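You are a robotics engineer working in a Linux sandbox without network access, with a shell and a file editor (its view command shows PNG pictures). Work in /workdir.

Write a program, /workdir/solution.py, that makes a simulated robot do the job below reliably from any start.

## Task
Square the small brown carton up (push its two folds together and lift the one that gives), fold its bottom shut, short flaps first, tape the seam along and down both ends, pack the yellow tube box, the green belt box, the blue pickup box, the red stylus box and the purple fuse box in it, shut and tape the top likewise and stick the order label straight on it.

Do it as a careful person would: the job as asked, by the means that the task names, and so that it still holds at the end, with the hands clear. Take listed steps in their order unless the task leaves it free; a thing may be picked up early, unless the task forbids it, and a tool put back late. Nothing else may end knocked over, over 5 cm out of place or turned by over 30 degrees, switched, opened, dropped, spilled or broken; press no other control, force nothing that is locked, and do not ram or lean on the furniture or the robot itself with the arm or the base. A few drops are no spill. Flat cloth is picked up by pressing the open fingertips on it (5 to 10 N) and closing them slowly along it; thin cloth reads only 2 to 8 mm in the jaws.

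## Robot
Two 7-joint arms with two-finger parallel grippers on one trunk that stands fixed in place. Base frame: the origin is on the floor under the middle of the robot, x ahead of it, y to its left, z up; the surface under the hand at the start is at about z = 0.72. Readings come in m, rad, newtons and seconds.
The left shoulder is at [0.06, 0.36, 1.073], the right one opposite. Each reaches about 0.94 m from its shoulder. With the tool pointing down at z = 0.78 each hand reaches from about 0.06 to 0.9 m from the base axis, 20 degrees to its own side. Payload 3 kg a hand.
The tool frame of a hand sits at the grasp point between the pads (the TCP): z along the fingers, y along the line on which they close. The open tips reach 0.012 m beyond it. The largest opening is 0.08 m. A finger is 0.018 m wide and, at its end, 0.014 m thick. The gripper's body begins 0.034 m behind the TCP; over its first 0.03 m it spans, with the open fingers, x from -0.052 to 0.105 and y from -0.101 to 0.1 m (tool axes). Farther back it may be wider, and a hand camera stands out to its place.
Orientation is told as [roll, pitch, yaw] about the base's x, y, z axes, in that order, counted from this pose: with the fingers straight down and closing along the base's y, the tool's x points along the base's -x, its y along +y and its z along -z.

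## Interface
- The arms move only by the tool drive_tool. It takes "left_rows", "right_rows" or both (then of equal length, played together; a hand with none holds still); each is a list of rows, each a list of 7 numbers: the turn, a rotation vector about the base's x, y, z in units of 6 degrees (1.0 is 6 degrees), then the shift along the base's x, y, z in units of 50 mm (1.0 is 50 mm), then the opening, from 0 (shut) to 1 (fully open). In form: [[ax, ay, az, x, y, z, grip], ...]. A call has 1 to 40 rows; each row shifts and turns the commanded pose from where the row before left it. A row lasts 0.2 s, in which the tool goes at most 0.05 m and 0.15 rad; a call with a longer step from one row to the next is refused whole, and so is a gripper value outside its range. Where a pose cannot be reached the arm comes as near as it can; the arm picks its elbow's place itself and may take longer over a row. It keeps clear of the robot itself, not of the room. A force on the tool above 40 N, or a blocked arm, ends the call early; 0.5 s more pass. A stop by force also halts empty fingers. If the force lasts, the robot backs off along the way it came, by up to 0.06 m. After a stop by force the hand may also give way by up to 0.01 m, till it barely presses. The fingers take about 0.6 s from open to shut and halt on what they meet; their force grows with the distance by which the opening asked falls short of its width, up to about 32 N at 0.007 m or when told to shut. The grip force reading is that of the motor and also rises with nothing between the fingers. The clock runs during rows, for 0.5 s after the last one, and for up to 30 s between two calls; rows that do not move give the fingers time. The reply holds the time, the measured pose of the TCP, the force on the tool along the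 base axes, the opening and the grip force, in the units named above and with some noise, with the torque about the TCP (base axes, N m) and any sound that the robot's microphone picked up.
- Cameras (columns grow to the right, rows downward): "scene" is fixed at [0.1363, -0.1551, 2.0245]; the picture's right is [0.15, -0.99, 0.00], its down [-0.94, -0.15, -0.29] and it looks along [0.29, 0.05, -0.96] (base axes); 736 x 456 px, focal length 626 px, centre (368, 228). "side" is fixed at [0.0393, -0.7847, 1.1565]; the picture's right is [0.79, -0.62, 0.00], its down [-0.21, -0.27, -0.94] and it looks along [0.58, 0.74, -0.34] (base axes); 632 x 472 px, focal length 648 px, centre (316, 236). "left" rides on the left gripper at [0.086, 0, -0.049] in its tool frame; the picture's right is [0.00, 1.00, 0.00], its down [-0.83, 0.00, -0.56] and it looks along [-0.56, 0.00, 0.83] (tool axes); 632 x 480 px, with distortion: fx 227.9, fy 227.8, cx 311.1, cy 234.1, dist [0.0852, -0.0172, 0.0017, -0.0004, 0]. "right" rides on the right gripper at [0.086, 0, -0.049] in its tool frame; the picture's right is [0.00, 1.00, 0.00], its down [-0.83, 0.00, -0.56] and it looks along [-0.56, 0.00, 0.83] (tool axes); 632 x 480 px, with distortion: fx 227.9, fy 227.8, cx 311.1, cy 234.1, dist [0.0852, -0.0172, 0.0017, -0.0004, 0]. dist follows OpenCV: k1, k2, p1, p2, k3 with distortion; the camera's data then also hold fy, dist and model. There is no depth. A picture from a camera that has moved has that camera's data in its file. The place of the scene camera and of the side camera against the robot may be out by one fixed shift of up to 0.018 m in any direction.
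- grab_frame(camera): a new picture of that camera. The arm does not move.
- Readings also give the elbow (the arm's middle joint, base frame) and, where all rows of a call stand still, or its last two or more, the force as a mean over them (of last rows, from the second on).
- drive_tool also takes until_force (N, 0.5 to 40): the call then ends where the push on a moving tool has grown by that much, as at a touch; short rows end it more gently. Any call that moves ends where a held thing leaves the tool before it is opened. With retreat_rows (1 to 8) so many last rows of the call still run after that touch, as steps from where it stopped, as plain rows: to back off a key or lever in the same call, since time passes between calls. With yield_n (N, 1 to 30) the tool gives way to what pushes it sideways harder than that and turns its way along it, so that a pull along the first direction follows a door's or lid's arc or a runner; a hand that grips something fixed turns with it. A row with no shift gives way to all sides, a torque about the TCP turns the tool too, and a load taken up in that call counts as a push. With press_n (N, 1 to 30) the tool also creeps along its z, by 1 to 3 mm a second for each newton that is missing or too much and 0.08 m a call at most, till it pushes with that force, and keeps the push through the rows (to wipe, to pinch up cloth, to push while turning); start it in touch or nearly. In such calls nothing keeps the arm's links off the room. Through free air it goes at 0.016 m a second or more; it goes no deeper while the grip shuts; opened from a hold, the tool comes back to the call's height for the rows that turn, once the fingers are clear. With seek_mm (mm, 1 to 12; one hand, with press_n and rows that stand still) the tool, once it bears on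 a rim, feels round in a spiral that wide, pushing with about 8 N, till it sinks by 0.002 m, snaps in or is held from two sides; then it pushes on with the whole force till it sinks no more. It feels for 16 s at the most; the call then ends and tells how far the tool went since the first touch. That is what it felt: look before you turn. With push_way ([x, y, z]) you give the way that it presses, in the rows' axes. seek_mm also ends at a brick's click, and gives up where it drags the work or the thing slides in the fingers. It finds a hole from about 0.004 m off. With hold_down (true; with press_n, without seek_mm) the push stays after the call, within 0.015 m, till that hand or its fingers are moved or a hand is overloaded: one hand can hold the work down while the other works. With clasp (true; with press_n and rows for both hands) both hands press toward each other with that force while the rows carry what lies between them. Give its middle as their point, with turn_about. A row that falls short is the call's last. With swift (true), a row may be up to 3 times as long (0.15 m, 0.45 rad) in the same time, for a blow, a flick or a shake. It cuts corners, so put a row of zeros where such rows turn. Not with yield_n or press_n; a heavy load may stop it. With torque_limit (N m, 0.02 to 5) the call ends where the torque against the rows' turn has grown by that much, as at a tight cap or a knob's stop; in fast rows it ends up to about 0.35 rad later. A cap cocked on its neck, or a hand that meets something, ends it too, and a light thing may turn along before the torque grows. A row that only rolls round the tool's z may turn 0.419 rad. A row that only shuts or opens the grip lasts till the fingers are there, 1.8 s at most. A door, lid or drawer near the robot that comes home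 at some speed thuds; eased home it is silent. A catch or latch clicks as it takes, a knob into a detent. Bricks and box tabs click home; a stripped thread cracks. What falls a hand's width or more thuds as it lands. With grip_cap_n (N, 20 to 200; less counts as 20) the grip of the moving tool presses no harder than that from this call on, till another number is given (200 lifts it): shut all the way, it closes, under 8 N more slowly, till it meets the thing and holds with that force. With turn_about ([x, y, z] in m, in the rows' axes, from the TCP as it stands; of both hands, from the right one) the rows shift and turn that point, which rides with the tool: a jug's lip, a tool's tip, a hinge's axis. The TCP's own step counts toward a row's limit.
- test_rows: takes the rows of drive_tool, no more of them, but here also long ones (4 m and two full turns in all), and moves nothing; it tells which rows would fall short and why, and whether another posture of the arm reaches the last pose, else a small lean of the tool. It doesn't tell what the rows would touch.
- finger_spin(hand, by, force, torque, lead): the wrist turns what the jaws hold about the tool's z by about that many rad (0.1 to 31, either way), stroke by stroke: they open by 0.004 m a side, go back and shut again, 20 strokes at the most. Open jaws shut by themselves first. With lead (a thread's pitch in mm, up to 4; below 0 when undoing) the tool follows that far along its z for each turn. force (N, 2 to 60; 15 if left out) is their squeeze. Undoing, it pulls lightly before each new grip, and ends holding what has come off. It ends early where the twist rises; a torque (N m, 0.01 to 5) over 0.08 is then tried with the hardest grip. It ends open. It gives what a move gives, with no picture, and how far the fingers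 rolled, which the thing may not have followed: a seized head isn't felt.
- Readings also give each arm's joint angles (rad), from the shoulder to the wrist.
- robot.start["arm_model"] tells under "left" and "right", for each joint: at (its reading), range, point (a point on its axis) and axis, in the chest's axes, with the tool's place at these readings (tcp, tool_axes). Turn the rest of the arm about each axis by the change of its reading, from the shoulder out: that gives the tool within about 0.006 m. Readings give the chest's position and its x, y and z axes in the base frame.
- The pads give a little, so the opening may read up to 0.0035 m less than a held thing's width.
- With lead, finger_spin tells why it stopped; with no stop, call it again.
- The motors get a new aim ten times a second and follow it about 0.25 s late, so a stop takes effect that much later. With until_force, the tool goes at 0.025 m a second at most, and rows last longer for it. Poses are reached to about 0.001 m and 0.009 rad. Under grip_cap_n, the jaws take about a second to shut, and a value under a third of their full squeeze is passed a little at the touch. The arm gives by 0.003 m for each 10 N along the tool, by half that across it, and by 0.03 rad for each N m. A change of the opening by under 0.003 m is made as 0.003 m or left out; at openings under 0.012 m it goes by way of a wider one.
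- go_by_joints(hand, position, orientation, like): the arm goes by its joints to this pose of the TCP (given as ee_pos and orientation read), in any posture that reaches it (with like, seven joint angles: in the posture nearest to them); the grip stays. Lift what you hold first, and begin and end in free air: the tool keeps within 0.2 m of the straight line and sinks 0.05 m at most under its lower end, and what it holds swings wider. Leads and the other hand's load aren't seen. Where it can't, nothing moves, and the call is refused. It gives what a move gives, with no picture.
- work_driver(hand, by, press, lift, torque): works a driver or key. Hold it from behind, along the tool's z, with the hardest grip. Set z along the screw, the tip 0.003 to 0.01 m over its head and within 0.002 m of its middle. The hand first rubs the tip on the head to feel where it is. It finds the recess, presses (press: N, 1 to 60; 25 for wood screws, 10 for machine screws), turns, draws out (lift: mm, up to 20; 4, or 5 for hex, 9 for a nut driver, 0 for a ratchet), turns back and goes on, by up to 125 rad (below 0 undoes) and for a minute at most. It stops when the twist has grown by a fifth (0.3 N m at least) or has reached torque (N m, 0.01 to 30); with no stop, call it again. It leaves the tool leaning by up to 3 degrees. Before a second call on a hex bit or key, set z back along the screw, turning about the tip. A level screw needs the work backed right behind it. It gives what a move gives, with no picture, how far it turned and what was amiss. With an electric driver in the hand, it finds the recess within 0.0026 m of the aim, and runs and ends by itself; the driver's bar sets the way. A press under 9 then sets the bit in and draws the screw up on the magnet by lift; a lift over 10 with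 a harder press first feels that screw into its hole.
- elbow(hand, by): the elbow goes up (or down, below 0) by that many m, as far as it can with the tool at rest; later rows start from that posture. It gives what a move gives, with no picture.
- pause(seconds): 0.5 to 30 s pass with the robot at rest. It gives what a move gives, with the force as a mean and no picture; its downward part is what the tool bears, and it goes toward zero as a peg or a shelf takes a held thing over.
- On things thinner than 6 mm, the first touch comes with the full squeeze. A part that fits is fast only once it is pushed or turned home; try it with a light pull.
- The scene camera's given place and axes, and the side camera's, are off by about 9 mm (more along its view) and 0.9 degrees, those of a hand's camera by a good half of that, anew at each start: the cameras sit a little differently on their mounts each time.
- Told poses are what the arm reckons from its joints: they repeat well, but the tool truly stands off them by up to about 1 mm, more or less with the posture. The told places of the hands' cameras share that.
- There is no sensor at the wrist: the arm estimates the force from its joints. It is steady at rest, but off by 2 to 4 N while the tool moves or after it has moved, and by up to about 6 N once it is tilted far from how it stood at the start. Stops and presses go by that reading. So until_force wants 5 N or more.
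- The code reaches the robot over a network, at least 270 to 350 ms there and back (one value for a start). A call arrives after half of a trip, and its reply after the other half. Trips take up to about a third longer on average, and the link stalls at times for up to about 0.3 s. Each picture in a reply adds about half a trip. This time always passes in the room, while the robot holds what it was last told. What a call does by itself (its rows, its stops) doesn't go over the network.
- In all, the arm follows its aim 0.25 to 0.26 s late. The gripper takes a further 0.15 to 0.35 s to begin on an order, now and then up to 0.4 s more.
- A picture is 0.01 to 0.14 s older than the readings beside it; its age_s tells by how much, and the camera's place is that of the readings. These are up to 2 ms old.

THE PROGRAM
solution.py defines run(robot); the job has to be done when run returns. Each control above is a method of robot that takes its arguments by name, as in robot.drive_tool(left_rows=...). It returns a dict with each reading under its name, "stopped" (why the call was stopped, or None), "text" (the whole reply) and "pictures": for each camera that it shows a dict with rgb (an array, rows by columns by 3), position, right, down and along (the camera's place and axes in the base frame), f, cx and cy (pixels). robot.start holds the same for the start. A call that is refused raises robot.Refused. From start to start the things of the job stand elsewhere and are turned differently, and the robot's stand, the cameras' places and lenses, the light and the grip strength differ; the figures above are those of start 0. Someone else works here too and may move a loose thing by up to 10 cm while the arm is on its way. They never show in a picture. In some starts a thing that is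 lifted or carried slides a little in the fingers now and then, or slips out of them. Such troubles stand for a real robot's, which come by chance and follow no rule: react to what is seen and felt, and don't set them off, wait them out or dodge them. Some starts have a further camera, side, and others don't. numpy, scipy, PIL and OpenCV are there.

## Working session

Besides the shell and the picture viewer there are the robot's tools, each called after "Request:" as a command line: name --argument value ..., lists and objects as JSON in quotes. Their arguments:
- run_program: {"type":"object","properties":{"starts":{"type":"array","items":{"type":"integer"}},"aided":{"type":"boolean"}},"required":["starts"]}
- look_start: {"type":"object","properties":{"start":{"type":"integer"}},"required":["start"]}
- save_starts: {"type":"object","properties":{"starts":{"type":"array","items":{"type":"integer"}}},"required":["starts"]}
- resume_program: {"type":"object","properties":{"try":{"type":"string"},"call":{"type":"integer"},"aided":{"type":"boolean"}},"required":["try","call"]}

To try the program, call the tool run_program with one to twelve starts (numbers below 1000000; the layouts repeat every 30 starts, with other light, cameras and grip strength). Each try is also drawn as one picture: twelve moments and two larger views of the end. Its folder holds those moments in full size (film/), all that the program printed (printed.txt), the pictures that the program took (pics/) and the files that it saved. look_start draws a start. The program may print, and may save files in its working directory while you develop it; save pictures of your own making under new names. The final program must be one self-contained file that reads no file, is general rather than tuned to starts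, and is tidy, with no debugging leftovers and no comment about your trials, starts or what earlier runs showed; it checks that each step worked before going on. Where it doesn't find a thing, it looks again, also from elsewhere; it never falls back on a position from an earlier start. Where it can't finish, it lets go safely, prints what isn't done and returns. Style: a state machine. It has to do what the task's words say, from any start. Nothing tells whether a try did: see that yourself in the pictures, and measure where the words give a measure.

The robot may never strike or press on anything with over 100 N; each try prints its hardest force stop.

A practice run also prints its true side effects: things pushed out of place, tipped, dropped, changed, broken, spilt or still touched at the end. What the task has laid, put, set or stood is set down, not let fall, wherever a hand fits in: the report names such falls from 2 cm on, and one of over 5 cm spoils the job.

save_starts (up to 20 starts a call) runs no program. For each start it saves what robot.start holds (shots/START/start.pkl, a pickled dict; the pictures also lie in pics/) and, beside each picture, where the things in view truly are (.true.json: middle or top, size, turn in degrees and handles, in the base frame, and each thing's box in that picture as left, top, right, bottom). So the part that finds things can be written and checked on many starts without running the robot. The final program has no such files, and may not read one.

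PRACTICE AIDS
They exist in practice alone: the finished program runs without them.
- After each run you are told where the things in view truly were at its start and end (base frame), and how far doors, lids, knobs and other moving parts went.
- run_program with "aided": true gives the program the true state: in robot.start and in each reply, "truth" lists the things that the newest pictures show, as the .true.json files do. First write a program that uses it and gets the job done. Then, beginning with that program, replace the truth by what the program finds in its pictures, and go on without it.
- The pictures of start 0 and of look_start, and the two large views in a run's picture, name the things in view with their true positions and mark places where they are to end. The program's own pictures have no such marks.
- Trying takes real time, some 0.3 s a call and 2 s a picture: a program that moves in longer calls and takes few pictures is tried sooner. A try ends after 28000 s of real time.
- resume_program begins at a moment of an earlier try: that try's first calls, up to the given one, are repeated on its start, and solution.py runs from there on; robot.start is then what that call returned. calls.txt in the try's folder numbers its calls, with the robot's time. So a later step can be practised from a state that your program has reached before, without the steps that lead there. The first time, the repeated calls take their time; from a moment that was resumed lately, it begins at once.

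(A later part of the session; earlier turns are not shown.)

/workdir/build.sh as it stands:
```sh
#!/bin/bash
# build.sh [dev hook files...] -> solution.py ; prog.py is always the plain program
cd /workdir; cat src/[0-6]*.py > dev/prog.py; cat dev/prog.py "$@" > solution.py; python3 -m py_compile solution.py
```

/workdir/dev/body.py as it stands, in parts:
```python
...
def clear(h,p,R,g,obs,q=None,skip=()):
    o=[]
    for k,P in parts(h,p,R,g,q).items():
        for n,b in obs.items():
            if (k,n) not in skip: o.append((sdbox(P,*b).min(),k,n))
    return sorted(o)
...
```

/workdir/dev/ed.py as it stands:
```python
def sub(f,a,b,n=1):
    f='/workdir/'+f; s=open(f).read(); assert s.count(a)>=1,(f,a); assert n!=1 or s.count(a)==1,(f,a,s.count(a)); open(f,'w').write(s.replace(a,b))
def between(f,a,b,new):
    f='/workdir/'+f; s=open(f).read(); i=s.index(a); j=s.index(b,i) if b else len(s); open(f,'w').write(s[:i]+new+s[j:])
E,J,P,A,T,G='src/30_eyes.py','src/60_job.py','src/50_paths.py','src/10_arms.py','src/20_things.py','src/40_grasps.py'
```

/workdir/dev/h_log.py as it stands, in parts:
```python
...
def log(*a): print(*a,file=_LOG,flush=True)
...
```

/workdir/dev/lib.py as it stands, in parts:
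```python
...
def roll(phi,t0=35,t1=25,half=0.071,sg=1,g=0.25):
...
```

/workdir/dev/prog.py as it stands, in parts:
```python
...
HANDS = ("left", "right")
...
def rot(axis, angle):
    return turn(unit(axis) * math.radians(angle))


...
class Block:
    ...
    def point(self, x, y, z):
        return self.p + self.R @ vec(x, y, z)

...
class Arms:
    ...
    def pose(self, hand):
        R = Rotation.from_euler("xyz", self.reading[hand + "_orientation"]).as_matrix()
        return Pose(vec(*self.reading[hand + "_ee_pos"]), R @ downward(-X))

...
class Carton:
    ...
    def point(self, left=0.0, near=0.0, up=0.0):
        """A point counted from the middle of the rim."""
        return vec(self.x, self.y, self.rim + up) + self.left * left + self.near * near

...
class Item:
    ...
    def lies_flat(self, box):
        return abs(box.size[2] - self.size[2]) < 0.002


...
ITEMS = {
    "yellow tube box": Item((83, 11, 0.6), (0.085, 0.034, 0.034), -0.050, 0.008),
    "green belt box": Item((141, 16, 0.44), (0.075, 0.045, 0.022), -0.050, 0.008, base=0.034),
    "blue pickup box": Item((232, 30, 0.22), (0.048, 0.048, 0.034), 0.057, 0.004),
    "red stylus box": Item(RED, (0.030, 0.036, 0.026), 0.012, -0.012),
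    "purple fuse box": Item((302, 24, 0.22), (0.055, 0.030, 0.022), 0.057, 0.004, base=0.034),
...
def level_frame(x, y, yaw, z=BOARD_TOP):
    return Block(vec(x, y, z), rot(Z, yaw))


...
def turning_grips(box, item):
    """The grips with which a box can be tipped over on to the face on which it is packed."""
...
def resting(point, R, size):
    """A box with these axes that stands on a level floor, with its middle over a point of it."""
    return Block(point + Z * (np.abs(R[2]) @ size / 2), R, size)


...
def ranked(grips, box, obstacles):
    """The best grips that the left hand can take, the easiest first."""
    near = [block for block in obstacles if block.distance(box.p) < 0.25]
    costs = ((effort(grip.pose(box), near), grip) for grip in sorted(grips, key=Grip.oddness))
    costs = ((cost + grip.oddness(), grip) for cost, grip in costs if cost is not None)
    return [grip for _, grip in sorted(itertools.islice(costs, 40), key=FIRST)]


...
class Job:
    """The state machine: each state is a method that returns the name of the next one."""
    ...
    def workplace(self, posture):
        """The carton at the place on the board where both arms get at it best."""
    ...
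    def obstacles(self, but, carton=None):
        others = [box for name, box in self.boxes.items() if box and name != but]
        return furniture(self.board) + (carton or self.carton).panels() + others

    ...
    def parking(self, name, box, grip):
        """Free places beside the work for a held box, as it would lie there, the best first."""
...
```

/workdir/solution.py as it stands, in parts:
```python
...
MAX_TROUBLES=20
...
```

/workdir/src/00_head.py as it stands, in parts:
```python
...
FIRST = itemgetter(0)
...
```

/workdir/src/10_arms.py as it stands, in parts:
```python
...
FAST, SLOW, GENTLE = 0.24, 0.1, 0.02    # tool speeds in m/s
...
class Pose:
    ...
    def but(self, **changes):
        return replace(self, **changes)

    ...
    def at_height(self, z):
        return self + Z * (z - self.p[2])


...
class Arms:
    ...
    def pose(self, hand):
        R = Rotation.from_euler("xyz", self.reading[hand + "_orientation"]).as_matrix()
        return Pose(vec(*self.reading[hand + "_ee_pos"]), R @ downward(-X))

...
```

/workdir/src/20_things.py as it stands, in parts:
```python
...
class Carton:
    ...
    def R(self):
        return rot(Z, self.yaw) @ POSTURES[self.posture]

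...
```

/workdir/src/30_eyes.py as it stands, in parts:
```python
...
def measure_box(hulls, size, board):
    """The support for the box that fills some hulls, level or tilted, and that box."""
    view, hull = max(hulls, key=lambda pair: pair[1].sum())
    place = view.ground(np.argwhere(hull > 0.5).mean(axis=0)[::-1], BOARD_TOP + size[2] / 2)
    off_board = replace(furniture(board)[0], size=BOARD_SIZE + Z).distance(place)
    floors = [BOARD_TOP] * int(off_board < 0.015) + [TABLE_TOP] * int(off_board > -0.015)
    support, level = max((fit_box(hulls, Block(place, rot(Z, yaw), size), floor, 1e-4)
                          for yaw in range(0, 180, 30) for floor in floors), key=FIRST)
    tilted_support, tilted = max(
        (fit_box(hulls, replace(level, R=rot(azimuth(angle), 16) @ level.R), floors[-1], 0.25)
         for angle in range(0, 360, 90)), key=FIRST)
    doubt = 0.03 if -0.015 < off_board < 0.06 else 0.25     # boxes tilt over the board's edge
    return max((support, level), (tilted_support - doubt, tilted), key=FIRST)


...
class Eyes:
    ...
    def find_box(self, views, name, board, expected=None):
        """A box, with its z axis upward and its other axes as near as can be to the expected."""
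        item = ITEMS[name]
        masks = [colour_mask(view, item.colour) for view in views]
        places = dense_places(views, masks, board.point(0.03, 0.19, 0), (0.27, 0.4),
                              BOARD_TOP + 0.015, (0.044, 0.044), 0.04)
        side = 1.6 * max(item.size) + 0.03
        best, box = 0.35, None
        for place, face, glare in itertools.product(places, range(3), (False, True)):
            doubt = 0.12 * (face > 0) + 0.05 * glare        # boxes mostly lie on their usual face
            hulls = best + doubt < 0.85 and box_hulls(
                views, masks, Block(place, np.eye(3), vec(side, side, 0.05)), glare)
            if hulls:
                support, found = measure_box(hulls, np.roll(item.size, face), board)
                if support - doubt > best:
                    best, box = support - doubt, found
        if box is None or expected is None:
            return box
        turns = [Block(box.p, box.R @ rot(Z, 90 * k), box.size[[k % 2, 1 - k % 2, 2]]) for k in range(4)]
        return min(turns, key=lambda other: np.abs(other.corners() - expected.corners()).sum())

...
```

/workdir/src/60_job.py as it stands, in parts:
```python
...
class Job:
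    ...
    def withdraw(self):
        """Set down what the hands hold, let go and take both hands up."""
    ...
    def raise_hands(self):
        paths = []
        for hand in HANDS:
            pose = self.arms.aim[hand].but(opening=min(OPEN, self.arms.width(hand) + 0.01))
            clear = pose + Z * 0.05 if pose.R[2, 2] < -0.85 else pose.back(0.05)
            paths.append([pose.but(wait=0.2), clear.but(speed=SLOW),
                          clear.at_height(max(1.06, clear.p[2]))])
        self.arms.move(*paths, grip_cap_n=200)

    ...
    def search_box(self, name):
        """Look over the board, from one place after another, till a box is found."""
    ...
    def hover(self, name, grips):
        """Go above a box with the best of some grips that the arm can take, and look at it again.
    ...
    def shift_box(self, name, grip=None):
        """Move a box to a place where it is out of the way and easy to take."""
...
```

```bash
cd /workdir && cat dev/h_turn.py; cat dev/v_box.py; cat dev/h_log.py; cat dev/h_cmp.py; ls runs/075_start1003; grep -n "no free\|In '" runs/075_start10*/printed.txt | head
```

```text
# ---- dev: turn boxes on to wrong faces and back
MAX_TROUBLES=20
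def _turn(self,name,item):
    for _ in range(4):
        try:
            box=self.boxes[name] or self.search_box(name)
            if item.lies_flat(box): log('FLAT',name,box.size); return
            grip=self.hover(name,lambda b: [] if item.lies_flat(b) else turning_grips(b,item)); log('GRIP',name,grip)
            self.shift_box(name,grip)
        except Trouble as e: log('TROUBLE',e); self.withdraw()
    log('FAILED',name)
def _test(self):
    self.arms.robot.state='turn'
    odd=self.board.p[0]>0.53
    for name,face in (('blue pickup box',1),('purple fuse box',1 if odd else 2),('green belt box',1 if odd else 2),('red stylus box',1 if odd else 2)):
        it=ITEMS[name]; fake=replace(it,size=tuple(np.roll(it.size,face)))
        ITEMS[name]=it; _turn(self,name,fake); log('BACK'); _turn(self,name,it)
    raise SystemExit
Job.square=_test
exec(open('/workdir/dev/vis.py').read())
from multiprocessing import Pool
cv2.setNumThreads(1)
def cmp(bx,t):
    d=(bx.p-vec(*t['centre']))*1000; tilt=math.degrees(math.acos(min(1,bx.R[2,2]))); L=int(np.argmax(bx.size[:2])); per=90 if abs(bx.size[0]-bx.size[1])<0.001 else 180
    return np.r_[d,wrap(bearing(bx.R[:,L])-t['yaw'],per),tilt-min(t['tilt'],abs(t['tilt']-90),abs(t['tilt']-180))]
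def one(a):
    d,G=a; e,_,b,c=calibrated(d,G); out=[]; nm=d.split('/')[-1].replace('start','')
    V=look(e,G[0])+look(e,G[1])+look(e,G[2]); T=G[2][-1]['truth']
    jobs=[('S',G[2][0],V,n,T[n]) for n in ITEMS] if 'S' in MODE else []
    for gs in G[3:]:
        g=gs[0]
        if 'H' in MODE and g['state'] in('pack','clear') and len(gs)==1 and g['cam']=='left':
            p=unflat(g['aim'])['left']; tgt=p.p+p.R[:,2]*0.09; n=min(ITEMS,key=lambda n:np.linalg.norm(vec(*g['truth'][n]['centre'])-tgt))
            if np.linalg.norm(vec(*g['truth'][n]['centre'])-tgt)<0.04 and p.p[2]<0.9: jobs.append(('H',g,look(e,gs),n,g['truth'][n]))
    for kind,g,V,n,t in jobs:
        t0=time.time(); e.support=0; e.fits=[]; bx=e.find_box(V,n,b); out.append((kind,nm+':'+g['path'].split('/')[-1][:3],n,t,bx,e.support,e.fits,time.time()-t0))
    return out
MODE=sys.argv[1]
with Pool(2) as P: R=sum(P.map(one,list(surveyed(*sys.argv[2:]))),[])
pickle.dump(R,open('/tmp/box.pkl','wb')); good={'S':[],'H':[]}
for kind,nm,n,t,bx,s,fits,dt in R:
    err=bx and cmp(bx,t); lim=(4,6,6) if kind=='S' else (2,3,4)
    if bx is None or np.abs(err[:3]).max()>lim[0] or abs(err[3])>lim[1] or abs(err[4])>lim[2] or abs(bx.size[2]-ITEMS[n].size[2])>0.001 or s<0.4: print(kind,nm,n[:6],'tilt',t['tilt'],'s%.2f'%s,fits,bx and (np.round(err).astype(int).tolist(),float(bx.size[2])))
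    else: good[kind].append(np.r_[err,s,dt])
for k,v in good.items():
    if v: print(k,len(v),'of',sum(r[0]==k for r in R),'mean',np.round(np.mean(v,0),2),'sd',np.round(np.std(v,0),2))


# ---- dev: logging, state saving, resuming
import pickle as _pk, base64 as _b64, time as _time
_LOG=open('log.txt','w'); _JOINTS=open('joints.txt','w'); _SAVED=[]; _GRABS=[]; _TRUTH={}
def log(*a): print(*a,file=_LOG,flush=True)
def _flat(o):
    if isinstance(o,(Block,Carton,Pose)): return (type(o).__name__,{k:_flat(v) for k,v in vars(o).items()})
    if isinstance(o,dict): return {k:_flat(v) for k,v in o.items()}
    return o
def _unflat(o):
    if isinstance(o,tuple) and len(o)==2 and o[0] in ('Block','Carton','Pose'): return globals()[o[0]](**{k:_unflat(v) for k,v in o[1].items()})
    if isinstance(o,dict): return {k:_unflat(v) for k,v in o.items()}
    return o
def _angles(T):
    o=[]
    for t in T:
        n=t['name']
        if n=='small brown carton': o.insert(0,f"C{t['centre']}y{t['yaw']:.0f}t{t['tilt']}")
        elif 'now' in t and 'carton' in n: o.append(''.join(w[0] for w in n.split()[3:])+f"{t['now']:.0f}")
    return ' '.join(sorted(o)).replace(', ',',')
class Spy:
    def __init__(s,robot): s._r=robot; s.start=robot.start; s.Refused=robot.Refused; s.t=robot.start.get('t',0); s.n=0; s.job=None; s.state=''; s.grip=0; s.see(robot.start)
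    def see(s,r):
        for t in r.get('truth',[]): _TRUTH[t['name']]=dict(t,seen=s.n)
    def __getattr__(s,name):
        f=getattr(s._r,name)
        def call(**k):
            s.n+=1
            try: r=f(**k)
            except s.Refused as e: log('  #%d'%s.n,name,'REFUSED',e); raise
            s.t=r.get('t',s.t); s.see(r); s.grip=max(s.grip,r.get('right_grasp_force',0))
            if name=='grab_frame':
                j=s.job; _GRABS.append(dict(n=s.n,cam=k['camera'],state=s.state,t=s.t,truth=dict(_TRUTH),carton=_flat(j.carton),aim=_flat(j.arms.aim),packed=list(j.packed),done=set(j.done)))
                _pk.dump(_GRABS,open('grabs.pkl','wb'))
            elif name=='test_rows':
                if 'fall short' in r['text']: log('  #%d'%s.n,'test:',r['text'][:150].replace('\n',' '))
            else:
                extra=[l[:170] for l in r['text'].split('\n') if l.startswith('heard') or 'reach' in l]
                _JOINTS.write('%d %s %s %s %s %s\n'%(s.n,s.state,*[np.round(r[h+k],2).tolist() for k in ('_joint angles','_elbow') for h in HANDS])); _JOINTS.flush()
                hs=[h for h in HANDS if h+'_rows' in k or k.get('hand')==h]
                log('  #%d t%.0f'%(s.n,s.t),name[:5],*[f"{h[0]}{r[h+'_ee_pos']}F{np.round(r[h+'_wrist_force']).astype(int).tolist()}w{r[h+'_gripper_width']}".replace(', ',',') for h in hs],r['stopped'] or '',*extra,_angles(r.get('truth',[])))
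            return r
        return call
_KEEP=('board','carton','boxes','packed','done','gun_home','gun_slide','strips','inspected')
def _traced(name):
    f=getattr(Job,name)
    def g(self):
        spy=self.arms.robot; spy.state=name
        _SAVED.append(dict(n=spy.n,t=spy.t,state=name,aim=_flat(self.arms.aim),eyes=_flat({k:v for k,v in vars(self.eyes).items() if k in('mounts','casts')}),truth=dict(_TRUTH),**{k:_pk.loads(_pk.dumps(_flat(getattr(self,k)))) for k in _KEEP}))
        _pk.dump(_SAVED,open('states.pkl','wb'))
        c=self.carton
        log('[%d] %s t=%.0f'%(len(_SAVED)-1,name,spy.t),c and '%s %.3f %.3f y%.1f s%.0f %s'%(c.posture,c.x,c.y,c.yaw,c.skew,np.round(c.flaps).astype(int)))
        if name==STOP_AT[0] and (STOP_AT[1] is None or c.posture==STOP_AT[1]): raise SystemExit
        try: return f(self)
        except Trouble as e:
            log('  TROUBLE',e); _TROUBLES.append(e)
            if len(_TROUBLES)>MAX_TROUBLES:
                for cam in ('scene','left','right'): spy.grab_frame(camera=cam)
                print('stop at',name,e); raise SystemExit
            raise
    setattr(Job,name,g)
for _n in 'survey assess clear square stand fold_short fold_long tape inspect_tape tip_over set_upright spread pack label inspect_label shift stow_gun'.split():
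    if hasattr(Job,_n): _traced(_n)
_move0=Arms.move
def _move(self,left=None,right=None,**o):
    r=_move0(self,left,right,**o); j=self.robot.job; out=[]
    for h,p in zip(HANDS,(left,right)):
        if p:
            m,a=self.pose(h),self.aim[h]; out.append(h[0]+'e'+str(np.round((m.p-a.p)*1000,1).tolist())+str(np.round(np.degrees(rotvec(m.R@a.R.T)),1).tolist()))
    if j.gun_slide is not None and right:
        m=self.pose('right'); c=j.carton; d=m.p+m.R@(ROLLER+j.gun_slide)-c.point(); g=_TRUTH.get('red tape gun')
        out.append('roller l%.1f n%.1f u%.1f'%(d@c.left*1000,d@c.near*1000,d[2]*1000))
        F=vec(*self.reading['right_wrist_force']); out.append('Fn%.1f Fz%.1f Tz%.2f'%(F@c.near,F[2],vec(*self.reading['right_ft_torque'])@m.R[:,2]))
        if g and g['seen']==self.robot.n: out.append('gun'+str(np.round((vec(*g['centre'])-m.p)@m.R*1000).astype(int).tolist()))
    log('  #%d ~'%self.robot.n,' '.join(out).replace(', ',','))
    return r
def _stepwise(self,left=None,right=None,**o):
    if self.robot.state not in STEPWISE or o: return _move(self,left,right,**o)
    for a,b in itertools.zip_longest(left or [],right or []):
        if a or b: _move(self,a and [a],b and [b])
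Arms.move=_stepwise; STEPWISE=()
STOP_AT=(None,None); MAX_TROUBLES=0; _TROUBLES=[]; RESUME=None
def run(robot):
    spy=Spy(robot); j=spy.job=Job(spy); first='survey'
    if RESUME:
        S=_pk.loads(_b64.b64decode(RESUME)); first=S['state']; spy.n=S['n']; j.arms.aim=_unflat(S['aim']); vars(j.eyes).update(_unflat(S['eyes']))
        for k,v in S['truth'].items(): _TRUTH.setdefault(k,v)
        for k in _KEEP: setattr(j,k,_unflat(S[k]))
    try: j.run(first)
    except SystemExit: pass
    log('END t=%.0f grip %s'%(spy.t,spy.grip))


# ---- dev: compare the eyes with the truth
def true_carton(T,e):
    C=T['small brown carton']; f=vec(*C['centre']); W=[t for n,t in T.items() if n.endswith(' wall')]; w=max(W,key=lambda t:t['seen'])
    th=180-w['now'] if w['name'].endswith('back wall') else w['now']
    posture='lying' if f[2]<0.745 else 'upright' if f[2]<0.79 else 'inverted' if abs(f[2]-0.8415)<0.004 else 'on end'
    if posture=='lying':
        yaw=wrap(C['yaw']+90,180); m=f-azimuth(yaw+90)*0.0675*sincos(th)[1]
        return Carton(posture,m[0],m[1],yaw,90-th)
    y0=e.yaw if e and e.posture!='lying' else 100; yaw=y0+wrap(C['yaw']+90-y0,180); sk=(90-th)*(1 if posture=='inverted' else -1); L=azimuth(yaw); N=np.cross(Z,L)
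    c=f+0.069*L-N*0.069*math.tan(math.radians(sk)); fl=list(e.flaps if e else (0,0,0,0)); end='top' if posture=='upright' else 'bottom'
    for n,t in T.items():
        if n.endswith(end+' flap') and t['seen']>=C['seen']-2:
            d=vec(*t['pivot'])-c; a,b=d@N,d@L; fl[(0 if a>0 else 1) if abs(a)>abs(b) else (2 if b>0 else 3)]=t['now']
    if min(fl[2:])>75: fl[:2]=90,90
    return Carton(posture,c[0],c[1],yaw,sk,tuple(fl))
def true_board(T):
    if 'packing job board' in T: t=T['packing job board']; return Block(vec(*t['centre'][:2],0.73),rot(Z,t['yaw']+90))
    return Block(vec(*T['label feeder']['centre'][:2],0.73)-[0.101,-0.208,0],np.eye(3))
def true_box(T,name,board):
    t=T[name]; R=rot(Z,t['yaw']); p=vec(*t['centre'])
    if 3<t['tilt']<60:
        d=p-board.p; out=X*np.sign(d[0]) if abs(d[0])-0.165>abs(d[1])-0.39 else Y*np.sign(d[1]); R=rot(np.cross(Z,out),t['tilt'])@R
    return Block(p,R,vec(*t['size']))
_SUP=[]
def _rec(name,pick):
    f=globals()[name]
    def g(*a,**k):
        r=f(*a,**k); _SUP.append((name,round(float(pick(r)),2))); return r
    globals()[name]=g
_rec('fit',lambda r:r[1]); _rec('measure_box',lambda r:r[0]); _rec('measure_carton',lambda r:r[0]); _rec('tape_contrast',lambda r:r)
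def _sups(name):
    k={'find_box':'measure_box','find_carton':'measure_carton','taped':'tape_contrast'}.get(name,'fit'); v=[s for n,s in _SUP if n==k]
    return [max(v[i:i+2]) for i in range(0,len(v),2)] if name=='taped' else v[:8]
def _watch(name,tell):
    f=getattr(Eyes,name)
    def g(self,*a,**k):
        _SUP.clear(); t0=_time.process_time(); r=f(self,*a,**k)
        try: more=tell(self,r,*a)
        except Exception as e: more=repr(e)
        log('  see',name[:12],_sups(name),'%.0fs'%(_time.process_time()-t0),str(more).replace('np.float64','').replace('array',''))
        return r
    setattr(Eyes,name,g)
def _r(v,k=1): return np.round(np.array(v,float)*k,1).tolist()
def _tc(s,c,v,e,*a):
    if c is None or not _TRUTH: return c
    t=true_carton(_TRUTH,e); return c.posture,t.posture,_r([c.x-t.x,c.y-t.y],1000),_r([c.yaw-t.yaw,c.skew-t.skew]),np.round(c.flaps).astype(int).tolist(),np.round(t.flaps).astype(int).tolist()
def _tb(s,b,v,n,*a):
    if b is None: return n,None,_TRUTH.get(n,{}).get('centre')
    o=(n[:6],_r(b.p,100),'yaw%.0f'%bearing(b.R[:,0]),'tilt%.0f'%math.degrees(math.acos(min(1,b.R[2,2]))),'h%.3f'%b.size[2])
    t=_TRUTH.get(n); return o+((_r(b.p-t['centre'],1000),t['yaw'],t['tilt']) if t else ())
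_watch('find_carton',_tc); _watch('find_box',_tb)
_watch('find_gun',lambda s,g,*a:g and (_r(g.p,1000),_r(np.degrees(rotvec(g.R)))))
_watch('find_gun_slide',lambda s,g:None if g is None else _r(g,1000))
_watch('find_label',lambda s,l,*a:l and _r(l.p,1000))
_watch('shows_inside',lambda s,r,*a:r)
_watch('taped',lambda s,r,*a:r)
_watch('labelled',lambda s,r,v,c:r)
calls.txt
film.png
grabs.pkl
joints.txt
log.txt
printed.txt
solution.py
states.pkl
```

```bash
cd /workdir && cat dev/vis.py | head -80; ls shots | head -100 | tr '\n' ' '; ls shots/1003; cat tools/s.sh
```

```text
"""Replays recorded pictures through the program's Eyes."""
import sys,os,pickle,time,glob; sys.path.insert(0,'/workdir')
from dev.data import *
exec(open('/workdir/dev/prog.py').read()); exec(open('/workdir/dev/h_truth.py').read().split('class TrueEyes')[0])
def unflat(o):
    if isinstance(o,tuple) and len(o)==2 and o[0] in ('Block','Carton','Pose'): return globals()[o[0]](**{k:unflat(v) for k,v in o[1].items()})
    if isinstance(o,dict): return {k:unflat(v) for k,v in o.items()}
    return o
class Replay:
    def __init__(s): s.robot=s; s.g={}
    def grab_frame(s,camera): return {'pictures':{camera:pic(s.g[camera]['path'])}}
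    def pose(s,h): return unflat(next(iter(s.g.values()))['aim'])[h]
    def width(s,h): return s.pose(h).opening or 0.02
def look(eyes,gs):
    eyes.arms.g={g['cam']:g for g in gs}; return eyes.look(*[g['cam'] for g in gs])
def groups(d):
    out=[]
    for g in grabs(d):
        if g['cam']=='scene': continue
        if out and len(out[-1])==1 and g['n']==out[-1][0]['n']+1 and g['cam']!=out[-1][0]['cam']: out[-1].append(g)
        else: out.append([g])
    return out
def surveyed(*pre):
    for d in runs(*(pre or ('05','06','07','08'))):
        try: G=groups(d)
        except Exception: continue
        if len(G)>=3 and all(g[0]['state']=='survey' and len(g)==2 for g in G[:3]): yield d,G
def calibrated(d,G,fresh=False):
    f='/workdir/cal/'+d.split('/')[-1]+'.pkl'; e=Eyes(Replay())
    if fresh or not os.path.exists(f):
        v=look(e,G[0]); b0=e.find_board(v); v+=look(e,G[1])+look(e,G[2]); _,b,c=e.calibrate(v,b0)
        pickle.dump((e.mounts,e.casts,vars(b0),vars(b),c and vars(c)),open(f,'wb'))
    e.mounts,e.casts,b0,b,c=pickle.load(open(f,'rb'))
    return e,Block(**b0),Block(**b),c and Carton(**c)
def draw(view,g,solids,color=(0,255,255),free=True,im=None,scale=1):
    if im is None: im=cv2.resize(cv2.imread(g['path']),None,fx=scale,fy=scale,interpolation=cv2.INTER_CUBIC)
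    for p in contours(view,solids,free=free)[1]: cv2.circle(im,tuple(((p+0.5)*scale*8).astype(int).tolist()),6,color,-1,cv2.LINE_AA,3)
    return im
from tools.mont import mont

def eyes_of(d):
    S=pickle.load(open(d+'/states.pkl','rb')); e=Eyes(Replay()); e.fits=[]; vars(e).update(unflat(S[-1]['eyes'])); return e,unflat(S[-1]['board'])
0 1 10 1000 1001 1002 1003 1004 1005 1006 1007 1008 1009 1010 1011 1012 1013 1014 1015 1016 1017 1018 1019 1020 1021 1022 1023 1024 1025 1026 1027 1028 1029 1030 1031 1032 1033 1034 1035 1036 1037 1038 1039 11 12 13 14 15 16 17 18 19 2 20 21 22 23 24 25 26 27 28 29 3 4 5 6 7 8 9 pics
start.pkl
#!/bin/bash
for d in /workdir/runs/$1*; do echo "== ${d##*/}"; grep -v '^  #' $d/log.txt | grep -v '\] assess' | cut -c1-${2:-130}; done
```

```bash
cd /workdir && export OMP_NUM_THREADS=1 && cat > /tmp/e1.py <<'EOF'
exec(open('dev/ed.py').read())
sub(E,'''    doubt = 0.03 if -0.015 < off_board < 0.06 else 0.25     # boxes tilt over the board's edge
    return max((support, level), (tilted_support - doubt, tilted), key=FIRST)''',
'''    likely = -0.015 < off_board < 0.06 and tilted.R[2, 2] > 0.93    # a little, over the board's edge
    return max((support, level), (tilted_support - (0.03 if likely else 0.25), tilted), key=FIRST)''')
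sub(E,"best + doubt < 0.85 and","best + doubt < 0.92 and")
sub(J,'''            paths.append([pose.but(wait=0.2), clear.but(speed=SLOW),
                          clear.at_height(max(1.06, clear.p[2]))])
''','''            rising = [clear.but(speed=SLOW), clear.at_height(1.06)] if pose.p[2] < 1.0 else []
            paths.append([pose.but(wait=0.2)] + rising)
''')
EOF
python3 /tmp/e1.py && ./build.sh && tools/s.sh 075_start1003 200 | head -60; tools/s.sh 075_start1036 200 | head -50
```

```text
== 075_start1003
[0] survey t=0 None
  see find_box [0.58, 0.7, 0.58, 0.7, 0.3, 0.31, 0.49, 0.59] 7s ('yellow', [73.7, 20.4, 74.7], 'yaw-90', 'tilt0', 'h0.034', [2.0, -0.9, 0.0], -90.0, 0)
  see find_box [0.57, 0.58, 0.43, 0.44, 0.32, 0.32, 0.45, 0.45] 7s ('green ', [65.5, 20.4, 74.1], 'yaw90', 'tilt0', 'h0.022', [-0.4, -0.7, 0.0], -90.0, 0)
  see find_box [0.88] 1s ('blue p', [43.3, 16.4, 74.3], 'yaw47', 'tilt13', 'h0.034', [-0.4, -1.0, -2.0], 136.0, 14)
  see find_box [0.36, 0.45, 0.34, 0.35, 0.36, 0.4, 0.39, 0.39] 4s ('red st', [81.2, 14.6, 73.3], 'yaw123', 'tilt0', 'h0.026', [-3.2, -2.7, 0.0], -68.0, 0)
  see find_box [0.74, 0.74] 1s ('purple', [51.4, 17.0, 74.1], 'yaw81', 'tilt0', 'h0.022', [2.1, -0.9, 0.0], -99.0, 0)
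[1] clear t=11 lying 0.585 -0.051 y-0.4 s88 [0 0 0 0]
  see find_box [0.97] 0s ('blue p', [43.4, 16.5, 74.4], 'yaw48', 'tilt15', 'h0.034', [1.2, -0.1, -0.9], 136.0, 14)
  see find_box [1.0] 0s ('red st', [81.7, 14.8, 73.3], 'yaw111', 'tilt0', 'h0.026', [1.7, -1.2, 0.0], -68.0, 0)
  see find_carton [0.89] 0s ('lying', 'lying', [0.6, -1.7], [-0.3, -0.3], [0, 0, 0, 0], [0, 0, 0, 0])
  see find_box [1.0] 0s ('blue p', [51.1, 36.0, 73.7], 'yaw0', 'tilt0', 'h0.034', [0.3, 0.3, 0.0], 90.0, 0)
GRIP blue pickup box Grip(quarter_turns=2, depth=0.014, offset=0.0, pitch=-18, roll=0.0, yaw=0.0, lean=(np.float64(0.0), np.float64(1.1744993893988254), np.float64(0.0)))
  see find_box [0.87] 0s ('blue p', [51.4, 34.3, 74.8], 'yaw88', 'tilt24', 'h0.034', [2.7, -2.7, 4.3], 0.0, 90)
  see find_box [0.74, 0.74] 1s ('blue p', [51.2, 34.3, 74.6], 'yaw90', 'tilt31', 'h0.034', [1.3, -2.9, 2.4], 0.0, 90)
  see find_box [0.57, 0.57, 1.0] 1s ('blue p', [51.3, 34.6, 74.4], 'yaw90', 'tilt0', 'h0.048', [1.6, -0.0, 0.0], 0.0, 90)
GRIP blue pickup box None
  see find_box [0.76, 0.76] 0s ('blue p', [51.4, 34.4, 74.8], 'yaw95', 'tilt33', 'h0.034', [3.2, -1.9, 4.1], 0.0, 90)
  see find_box [0.59, 0.59, 1.0] 1s ('blue p', [51.2, 34.6, 74.4], 'yaw90', 'tilt0', 'h0.048', [1.4, -0.1, 0.0], 0.0, 90)
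  see find_box [0.76, 0.76] 0s ('blue p', [51.3, 34.7, 74.5], 'yaw90', 'tilt24', 'h0.034', [2.0, 0.6, 1.1], 0.0, 90)
TROUBLE the blue pickup box is not where it was seen
  see find_box [0.57, 0.57, 1.0] 0s ('blue p', [51.3, 34.6, 74.4], 'yaw90', 'tilt0', 'h0.048', [1.5, 0.1, 0.0], 0.0, 90)
GRIP blue pickup box None
  see find_box [0.76, 0.76] 0s ('blue p', [51.4, 34.4, 74.7], 'yaw95', 'tilt31', 'h0.034', [2.9, -2.4, 3.5], 0.0, 90)
  see find_box [0.59, 0.59, 1.0] 1s ('blue p', [51.2, 34.6, 74.4], 'yaw90', 'tilt0', 'h0.048', [1.4, 0.2, 0.0], 0.0, 90)
  see find_box [0.75, 0.75] 0s ('blue p', [51.4, 34.4, 74.8], 'yaw94', 'tilt32', 'h0.034', [3.2, -2.3, 3.5], 0.0, 90)
TROUBLE the blue pickup box is not where it was seen
  see find_box [0.62, 0.62, 1.0] 1s ('blue p', [51.3, 34.6, 74.4], 'yaw89', 'tilt0', 'h0.048', [1.6, -0.0, 0.0], 0.0, 90)
GRIP blue pickup box None
  see find_box [0.79, 0.79] 0s ('blue p', [51.3, 34.6, 74.5], 'yaw89', 'tilt25', 'h0.034', [1.7, 0.0, 1.1], 0.0, 90)
  see find_box [0.53, 0.53, 1.0] 0s ('blue p', [51.3, 34.6, 74.4], 'yaw90', 'tilt0', 'h0.048', [1.8, 0.1, 0.0], 0.0, 90)
  see find_box [0.75, 0.75] 0s ('blue p', [51.4, 34.4, 74.7], 'yaw94', 'tilt30', 'h0.034', [3.1, -2.3, 3.1], 0.0, 90)
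TROUBLE the blue pickup box is not where it was seen
FAILED blue pickup box
BACK
FLAT blue pickup box [0.048 0.048 0.034]
  see find_box [1.0] 0s ('purple', [51.2, 17.1, 74.1], 'yaw81', 'tilt0', 'h0.022', [-0.4, 0.2, 0.0], -99.0, 0)
GRIP purple fuse box Grip(quarter_turns=1, depth=0.014, offset=0.0, pitch=-18, roll=0.0, yaw=0.0, lean=(np.float64(1.1580474917927135), np.float64(0.0), np.float64(0.0)))
TROUBLE there is no free place for the purple fuse box
  see find_box [1.0] 0s ('purple', [51.3, 17.1, 74.1], 'yaw81', 'tilt0', 'h0.022', [0.5, 0.3, 0.0], -99.0, 0)
GRIP purple fuse box Grip(quarter_turns=1, depth=0.014, offset=0.0, pitch=-18, roll=0.0, yaw=0.0, lean=(np.float64(1.1580474917927135), np.float64(0.0), np.float64(0.0)))
TROUBLE there is no free place for the purple fuse box
  see find_box [0.99] 0s ('purple', [51.3, 17.1, 74.1], 'yaw81', 'tilt0', 'h0.022', [0.5, -0.1, 0.0], -99.0, 0)
GRIP purple fuse box Grip(quarter_turns=1, depth=0.014, offset=0.0, pitch=-18, roll=0.0, yaw=0.0, lean=(np.float64(1.1580474917927135), np.float64(0.0), np.float64(0.0)))
TROUBLE there is no free place for the purple fuse box
  see find_box [1.0] 0s ('purple', [51.3, 17.1, 74.1], 'yaw81', 'tilt0', 'h0.022', [0.8, 0.0, 0.0], -99.0, 0)
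GRIP purple fuse box Grip(quarter_turns=1, depth=0.014, offset=0.0, pitch=-18, roll=0.0, yaw=0.0, lean=(np.float64(1.1580474917927135), np.float64(0.0), np.float64(0.0)))
TROUBLE there is no free place for the purple fuse box
FAILED purple fuse box
BACK
FLAT purple fuse box [0.055 0.03  0.022]
GRIP green belt box None
  see find_box [0.95] 0s ('green ', [65.6, 20.4, 74.1], 'yaw90', 'tilt0', 'h0.022', [1.4, -1.2, 0.0], -90.0, 0)
TROUBLE the fingers met something at the green belt box
  see find_box [0.69, 0.69, 0.6, 0.44] 1s ('green ', [59.5, 25.0, 74.1], 'yaw86', 'tilt0', 'h0.022', [0.4, -0.4, 0.0], -92.0, 0)
GRIP green belt box None
  see find_box [0.76, 0.98] 0s ('green ', [59.7, 24.9, 74.1], 'yaw88', 'tilt0', 'h0.022', [1.6, -1.2, 0.0], -92.0, 0)
GRIP green belt box None
  see find_box [0.96] 0s ('green ', [63.2, 20.9, 74.1], 'yaw90', 'tilt0', 'h0.022', [1.7, -1.5, 0.0], -90.0, 0)
GRIP green belt box None
== 075_start1036
[0] survey t=0 None
  see find_box [0.8, 0.89, 0.65] 2s ('yellow', [73.6, 30.5, 74.7], 'yaw89', 'tilt0', 'h0.034', [1.4, 0.5, 0.0], -90.0, 0)
  see find_box [0.48, 0.37, 0.34, 0.29, 0.35, 0.15] 5s ('green ', [81.5, 26.7, 73.5], 'yaw148', 'tilt7', 'h0.022', [2.2, 0.4, -1.1], -33.0, 7)
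  see find_box [0.8, 0.19, 0.54] 2s ('blue p', [45.5, 40.4, 74.3], 'yaw92', 'tilt16', 'h0.034', [-0.4, 0.3, -0.5], 2.0, 18)
  see find_box [0.63, 0.63, 0.58, 0.58, 0.67, 0.67] 2s ('red st', [57.0, 27.0, 74.3], 'yaw-0', 'tilt0', 'h0.026', [-0.4, -0.1, 0.0], -90.0, 0)
  see find_box [0.81] 1s ('purple', [51.8, 29.0, 74.1], 'yaw93', 'tilt0', 'h0.022', [0.2, 0.4, 0.0], 93.0, 0)
[1] clear t=12 lying 0.585 0.050 y-0.1 s88 [0 0 0 0]
  see find_box [0.95] 0s ('green ', [81.3, 26.6, 73.8], 'yaw147', 'tilt11', 'h0.022', [-0.3, -0.6, 1.7], -33.0, 7)
  see find_carton [0.87] 0s ('lying', 'lying', [0.5, -1.2], [-0.0, -0.6], [0, 0, 0, 0], [0, 0, 0, 0])
  see find_box [0.72, 0.97] 0s ('blue p', [45.5, 40.3, 74.3], 'yaw91', 'tilt17', 'h0.034', [-0.0, -1.1, -0.0], 2.0, 18)
GRIP blue pickup box Grip(quarter_turns=0, depth=0.014, offset=0.0, pitch=-18, roll=0.0, yaw=0.0, lean=(np.float64(-0.0), np.float64(-1.1744993893988254), np.float64(-0.0)))
  see find_box [0.91] 0s ('blue p', [51.2, 44.5, 74.7], 'yaw174', 'tilt22', 'h0.034', [0.7, -1.3, 3.5], -1.0, 90)
  see find_box [0.56, 0.56, 0.81, 0.81, 0.46, 0.46, 1.0] 1s ('blue p', [51.1, 44.7, 74.4], 'yaw-179', 'tilt0', 'h0.048', [-0.3, 1.1, 0.0], -1.0, 90)
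GRIP blue pickup box None
  see find_box [0.76, 0.76] 0s ('blue p', [51.2, 44.4, 74.8], 'yaw-178', 'tilt32', 'h0.034', [1.4, -1.8, 3.9], -1.0, 90)
  see find_box [0.59, 0.59, 1.0] 1s ('blue p', [51.1, 44.6, 74.4], 'yaw180', 'tilt0', 'h0.048', [-0.3, 0.1, 0.0], -1.0, 90)
  see find_box [0.74, 0.74] 0s ('blue p', [51.2, 44.4, 74.7], 'yaw-178', 'tilt31', 'h0.034', [1.3, -2.1, 3.4], -1.0, 90)
TROUBLE the blue pickup box is not where it was seen
  see find_box [0.62, 0.62, 1.0] 1s ('blue p', [51.0, 44.7, 74.4], 'yaw180', 'tilt0', 'h0.048', [-0.7, 0.7, 0.0], -1.0, 90)
GRIP blue pickup box None
  see find_box [0.76, 0.76] 0s ('blue p', [50.9, 44.4, 74.7], 'yaw177', 'tilt32', 'h0.034', [-1.8, -1.9, 3.5], -1.0, 90)
  see find_box [0.59, 0.59, 1.0] 1s ('blue p', [51.0, 44.6, 74.4], 'yaw179', 'tilt0', 'h0.048', [-0.7, 0.3, 0.0], -1.0, 90)
  see find_box [0.75, 0.75] 0s ('blue p', [50.9, 44.4, 74.8], 'yaw177', 'tilt33', 'h0.034', [-1.8, -1.9, 3.8], -1.0, 90)
TROUBLE the blue pickup box is not where it was seen
GRIP blue pickup box None
  see find_box [0.59, 0.59, 1.0] 0s ('blue p', [51.1, 44.6, 74.4], 'yaw179', 'tilt0', 'h0.048', [-0.4, 0.0, 0.0], -1.0, 90)
  see find_box [0.77, 0.77] 0s ('blue p', [50.9, 44.4, 74.8], 'yaw178', 'tilt33', 'h0.034', [-1.8, -2.1, 3.8], -1.0, 90)
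  see find_box [0.59, 0.59, 1.0] 1s ('blue p', [51.0, 44.6, 74.4], 'yaw179', 'tilt0', 'h0.048', [-0.7, 0.3, 0.0], -1.0, 90)
TROUBLE the blue pickup box is not where it was seen
FAILED blue pickup box
BACK
  see find_box [0.76, 0.76] 0s ('blue p', [50.9, 44.4, 74.8], 'yaw178', 'tilt35', 'h0.034', [-2.0, -1.8, 4.2], -1.0, 90)
GRIP blue pickup box None
  see find_box [0.59, 0.59, 1.0] 1s ('blue p', [51.1, 44.6, 74.4], 'yaw179', 'tilt0', 'h0.048', [-0.3, -0.0, 0.0], -1.0, 90)
  see find_box [0.78, 0.78] 0s ('blue p', [51.2, 44.4, 74.8], 'yaw-178', 'tilt33', 'h0.034', [1.3, -2.3, 4.0], -1.0, 90)
  see find_box [0.59, 0.59, 1.0] 0s ('blue p', [51.1, 44.6, 74.4], 'yaw179', 'tilt0', 'h0.048', [-0.4, 0.1, 0.0], -1.0, 90)
TROUBLE the blue pickup box is not where it was seen
  see find_box [0.76, 0.76] 0s ('blue p', [50.9, 44.4, 74.8], 'yaw177', 'tilt34', 'h0.034', [-1.9, -1.6, 4.1], -1.0, 90)
GRIP blue pickup box None
  see find_box [0.59, 0.59, 1.0] 1s ('blue p', [51.0, 44.6, 74.4], 'yaw180', 'tilt0', 'h0.048', [-0.7, -0.0, 0.0], -1.0, 90)
  see find_box [0.76, 0.76] 0s ('blue p', [51.0, 44.5, 74.8], 'yaw178', 'tilt35', 'h0.034', [-1.4, -1.5, 4.2], -1.0, 90)
  see find_box [0.59, 0.59, 1.0] 1s ('blue p', [51.1, 44.7, 74.4], 'yaw180', 'tilt0', 'h0.048', [-0.5, 0.6, 0.0], -1.0, 90)
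TROUBLE the blue pickup box is not where it was seen
  see find_box [0.76, 0.76] 0s ('blue p', [50.9, 44.4, 74.8], 'yaw178', 'tilt33', 'h0.034', [-1.9, -1.7, 3.8], -1.0, 90)
GRIP blue pickup box None
  see find_box [0.59, 0.59, 1.0] 1s ('blue p', [51.1, 44.6, 74.4], 'yaw180', 'tilt0', 'h0.048', [-0.3, 0.3, 0.0], -1.0, 90)
  see find_box [0.76, 0.76] 0s ('blue p', [50.9, 44.4, 74.7], 'yaw177', 'tilt31', 'h0.034', [-1.5, -2.0, 3.2], -1.0, 90)
  see find_box [0.59, 0.59, 1.0] 1s ('blue p', [51.1, 44.6, 74.4], 'yaw179', 'tilt0', 'h0.048', [-0.4, -0.0, 0.0], -1.0, 90)
TROUBLE the blue pickup box is not where it was seen
```

```bash
cd /workdir && export OMP_NUM_THREADS=1 && cat > /tmp/pk.py <<'EOF'
exec(open('/workdir/dev/prog.py').read())
class R0:
    Refused=Exception
    start={h+k:v for h in HANDS for k,v in (('_ee_pos',[0.5,0,1]),('_orientation',[0,0,0]),('_gripper_width',0.08))}
j=Job(R0())
for B in ((0.46,-0.05),(0.56,-0.2),(0.66,0.0),(0.66,-0.2)):
    j.board=level_frame(*B,0); j.carton=replace(j.workplace('upright'),flaps=(0,0,-85,-85))
    for name,item in ITEMS.items():
        for face in (1,2):
            size=np.roll(item.size,face); out=[]
            for yaw in (0,45,90):
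                box=resting(j.board.point(0.0,0.31,0),rot(Z,yaw),np.array(size))
                if item.lies_flat(box): continue
                j.boxes={name:box}
                G=turning_grips(box,item); rk=ranked(G,box,j.obstacles(name))
                out.append((len(G),len(rk),[len(j.parking(name,box,g)) for g in rk[:4]]))
            if out: print(B,name[:6],size,out)
EOF
time python3 /tmp/pk.py
```

```text
(0.46, -0.05) yellow [0.034 0.034 0.085] [(76, 40, [21, 21, 23, 23]), (76, 40, [21, 21, 23, 23]), (76, 40, [23, 23, 21, 21])]
(0.46, -0.05) green  [0.022 0.075 0.045] [(8, 4, [17, 17, 17, 17]), (8, 4, [17, 17, 17, 17]), (8, 8, [17, 17, 17, 17])]
(0.46, -0.05) green  [0.045 0.022 0.075] [(76, 40, [24, 24, 21, 21]), (76, 40, [24, 24, 21, 21]), (76, 40, [21, 21, 24, 24])]
(0.46, -0.05) blue p [0.034 0.048 0.048] [(24, 20, [19, 19, 14, 22]), (24, 24, [19, 19, 22, 14]), (24, 12, [19, 22, 14, 22])]
(0.46, -0.05) blue p [0.048 0.034 0.048] [(24, 12, [19, 14, 22, 22]), (24, 12, [19, 22, 18, 14]), (24, 20, [19, 19, 14, 22])]
(0.46, -0.05) red st [0.026 0.03  0.036] [(20, 14, [17, 17, 24, 17]), (20, 20, [17, 17, 24, 23]), (20, 10, [17, 24, 23, 17])]
(0.46, -0.05) red st [0.036 0.026 0.03 ] [(16, 8, [13, 19, 12, 22]), (16, 6, [13, 19, 12, 20]), (16, 12, [13, 13, 12, 19])]
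(0.46, -0.05) purple [0.022 0.055 0.03 ] [(20, 16, [17, 17, 22, 17]), (20, 16, [17, 17, 22, 21]), (20, 10, [17, 22, 21, 17])]
(0.46, -0.05) purple [0.03  0.022 0.055] [(72, 40, [21, 22, 21, 21]), (72, 40, [21, 22, 21, 21]), (72, 40, [21, 21, 21, 22])]
(0.56, -0.2) yellow [0.034 0.034 0.085] [(76, 40, [21, 21, 19, 21]), (76, 40, [21, 21, 21, 18]), (76, 40, [21, 18, 24, 14])]
(0.56, -0.2) green  [0.022 0.075 0.045] [(8, 4, [16, 16, 16, 16]), (8, 4, [16, 16, 16, 16]), (8, 4, [16, 16, 16, 16])]
(0.56, -0.2) green  [0.045 0.022 0.075] [(76, 40, [17, 20, 20, 18]), (76, 40, [17, 20, 21, 21]), (76, 40, [21, 21, 21, 20])]
(0.56, -0.2) blue p [0.034 0.048 0.048] [(24, 9, [7, 20, 17, 19]), (24, 17, [13, 17, 13, 18]), (24, 8, [13, 17, 13, 18])]
(0.56, -0.2) blue p [0.048 0.034 0.048] [(24, 8, [13, 17, 13, 18]), (24, 12, [17, 18, 20, 7]), (24, 9, [7, 20, 17, 19])]
(0.56, -0.2) red st [0.026 0.03  0.036] [(20, 4, [19, 19, 18, 18]), (20, 13, [14, 15, 13, 19]), (20, 6, [14, 15, 13, 18])]
(0.56, -0.2) red st [0.036 0.026 0.03 ] [(16, 6, [9, 15, 9, 15]), (16, 4, [15, 15, 19, 19]), (16, 2, [19, 19])]
(0.56, -0.2) purple [0.022 0.055 0.03 ] [(20, 2, [19, 19]), (20, 10, [14, 14, 13, 18]), (20, 6, [14, 14, 13, 15])]
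(0.56, -0.2) purple [0.03  0.022 0.055] [(72, 22, [15, 19, 18, 15]), (72, 40, [21, 21, 18, 17]), (72, 24, [21, 21, 21, 20])]
(0.66, 0.0) yellow [0.034 0.034 0.085] [(76, 40, [19, 21, 22, 22]), (76, 40, [19, 21, 22, 22]), (76, 40, [22, 22, 19, 21])]
(0.66, 0.0) green  [0.022 0.075 0.045] [(8, 4, [14, 17, 14, 17]), (8, 4, [14, 17, 14, 17]), (8, 8, [14, 17, 17, 14])]
(0.66, 0.0) green  [0.045 0.022 0.075] [(76, 40, [22, 22, 23, 21]), (76, 40, [22, 22, 21, 23]), (76, 40, [21, 23, 22, 22])]
(0.66, 0.0) blue p [0.034 0.048 0.048] [(24, 24, [17, 17, 10, 22]), (24, 24, [17, 17, 22, 10]), (24, 12, [17, 22, 10, 22])]
(0.66, 0.0) blue p [0.048 0.034 0.048] [(24, 12, [17, 10, 22, 22]), (24, 12, [17, 22, 10, 22]), (24, 24, [17, 17, 10, 22])]
(0.66, 0.0) red st [0.026 0.03  0.036] [(20, 20, [16, 16, 22, 22]), (20, 20, [16, 16, 22, 22]), (20, 10, [16, 22, 22, 16])]
(0.66, 0.0) red st [0.036 0.026 0.03 ] [(16, 8, [12, 22, 11, 24]), (16, 6, [12, 22, 11, 24]), (16, 12, [12, 12, 22, 11])]
(0.66, 0.0) purple [0.022 0.055 0.03 ] [(20, 16, [16, 16, 22, 22]), (20, 16, [16, 16, 22, 22]), (20, 10, [16, 22, 22, 16])]
(0.66, 0.0) purple [0.03  0.022 0.055] [(72, 40, [22, 22, 21, 19]), (72, 40, [22, 22, 19, 21]), (72, 40, [19, 21, 22, 22])]
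(0.66, -0.2) yellow [0.034 0.034 0.085] [(76, 40, [17, 20, 13, 16]), (76, 40, [17, 20, 16, 13]), (76, 40, [16, 13, 17, 20])]
(0.66, -0.2) green  [0.022 0.075 0.045] [(8, 4, [12, 16, 12, 16]), (8, 8, [12, 16, 12, 16]), (8, 4, [12, 16, 16, 12])]
(0.66, -0.2) green  [0.045 0.022 0.075] [(76, 40, [13, 16, 20, 18]), (76, 40, [13, 16, 18, 20]), (76, 40, [18, 20, 13, 16])]
(0.66, -0.2) blue p [0.034 0.048 0.048] [(24, 2, [10, 10]), (24, 13, [10, 12, 10, 5]), (24, 10, [10, 15, 5, 12])]
(0.66, -0.2) blue p [0.048 0.034 0.048] [(24, 10, [10, 5, 15, 12]), (24, 14, [10, 12, 10, 17]), (24, 2, [10, 10])]
(0.66, -0.2) red st [0.026 0.03  0.036] [(20, 2, [10, 10]), (20, 11, [10, 12, 10, 15]), (20, 9, [10, 15, 12, 10])]
(0.66, -0.2) red st [0.036 0.026 0.03 ] [(16, 6, [6, 11, 5, 11]), (16, 6, [11, 11, 16, 5]), (16, 0, [])]
(0.66, -0.2) purple [0.022 0.055 0.03 ] [(20, 0, []), (20, 8, [12, 10, 15, 10]), (20, 8, [10, 15, 12, 10])]
(0.66, -0.2) purple [0.03  0.022 0.055] [(72, 16, [12, 15, 10, 16]), (72, 40, [12, 15, 17, 20]), (72, 20, [17, 20, 17, 19])]
real	1m3.246s
user	1m3.061s
sys	0m0.068s
```

```bash
cd /workdir && export OMP_NUM_THREADS=1 && cat > dev/h_opt.py <<'EOF'

STOP_AT=(None,None); MAX_TROUBLES=8
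EOF
cat > dev/h_turn.py <<'EOF'

# ---- dev: before squaring, turn boxes on to wrong faces (only where the board is at x = 0.56)
def _turn(self,name,item):
    real=ITEMS[name]
    for _ in range(2):
        try:
            box=self.boxes[name] or self.search_box(name)
            if item.lies_flat(box): log('FLAT',name,box.size); return
            grip=self.hover(name,lambda b: [] if item.lies_flat(b) else turning_grips(b,item)); log('GRIP',name,grip)
            ITEMS[name]=item
            try: self.shift_box(name,grip)
            finally: ITEMS[name]=real
        except Trouble as e: log('TROUBLE',e); self.withdraw()
    self.search_box(name)
_square0=Job.square; _TURNED=[]
def _test(self):
    if _TURNED or not 0.54<self.board.p[0]<0.575: return _square0(self)
    _TURNED.append(1); self.arms.robot.state='turn'
    for name,face in ((('blue pickup box',1),('purple fuse box',1)) if self.board.p[1]>-0.1 else (('green belt box',1),('red stylus box',2))):
        it=ITEMS[name]; _turn(self,name,replace(it,size=tuple(np.roll(it.size,face))))
    return 'assess'
Job.square=_test
EOF
./build.sh && python3 dev/mock.py 3 | tail -5; ./build.sh dev/h_log.py dev/h_cmp.py dev/h_opt.py dev/h_turn.py
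```

```text
The carton is packed, taped and labelled.
499.9499999999999 152 {'survey': 1, 'clear': 1, 'assess': 8, 'square': 1, 'stand': 1, 'fold_short': 2, 'fold_long': 2, 'tape': 2, 'inspect_tape': 2, 'stow_gun': 2, 'tip_over': 1, 'set_upright': 1, 'spread': 1, 'pack': 5, 'label': 1, 'inspect_label': 1}
1 9 ["In 'tape': the held thing left the tool", 'The carton is packed, taped and labelled.']
2 2 ["In 'tape': the held thing left the tool", 'The carton is packed, taped and labelled.']
<string>:295: UserWarning: Gimbal lock detected. Setting third angle to zero since it is not possible to uniquely determine all angles.
```

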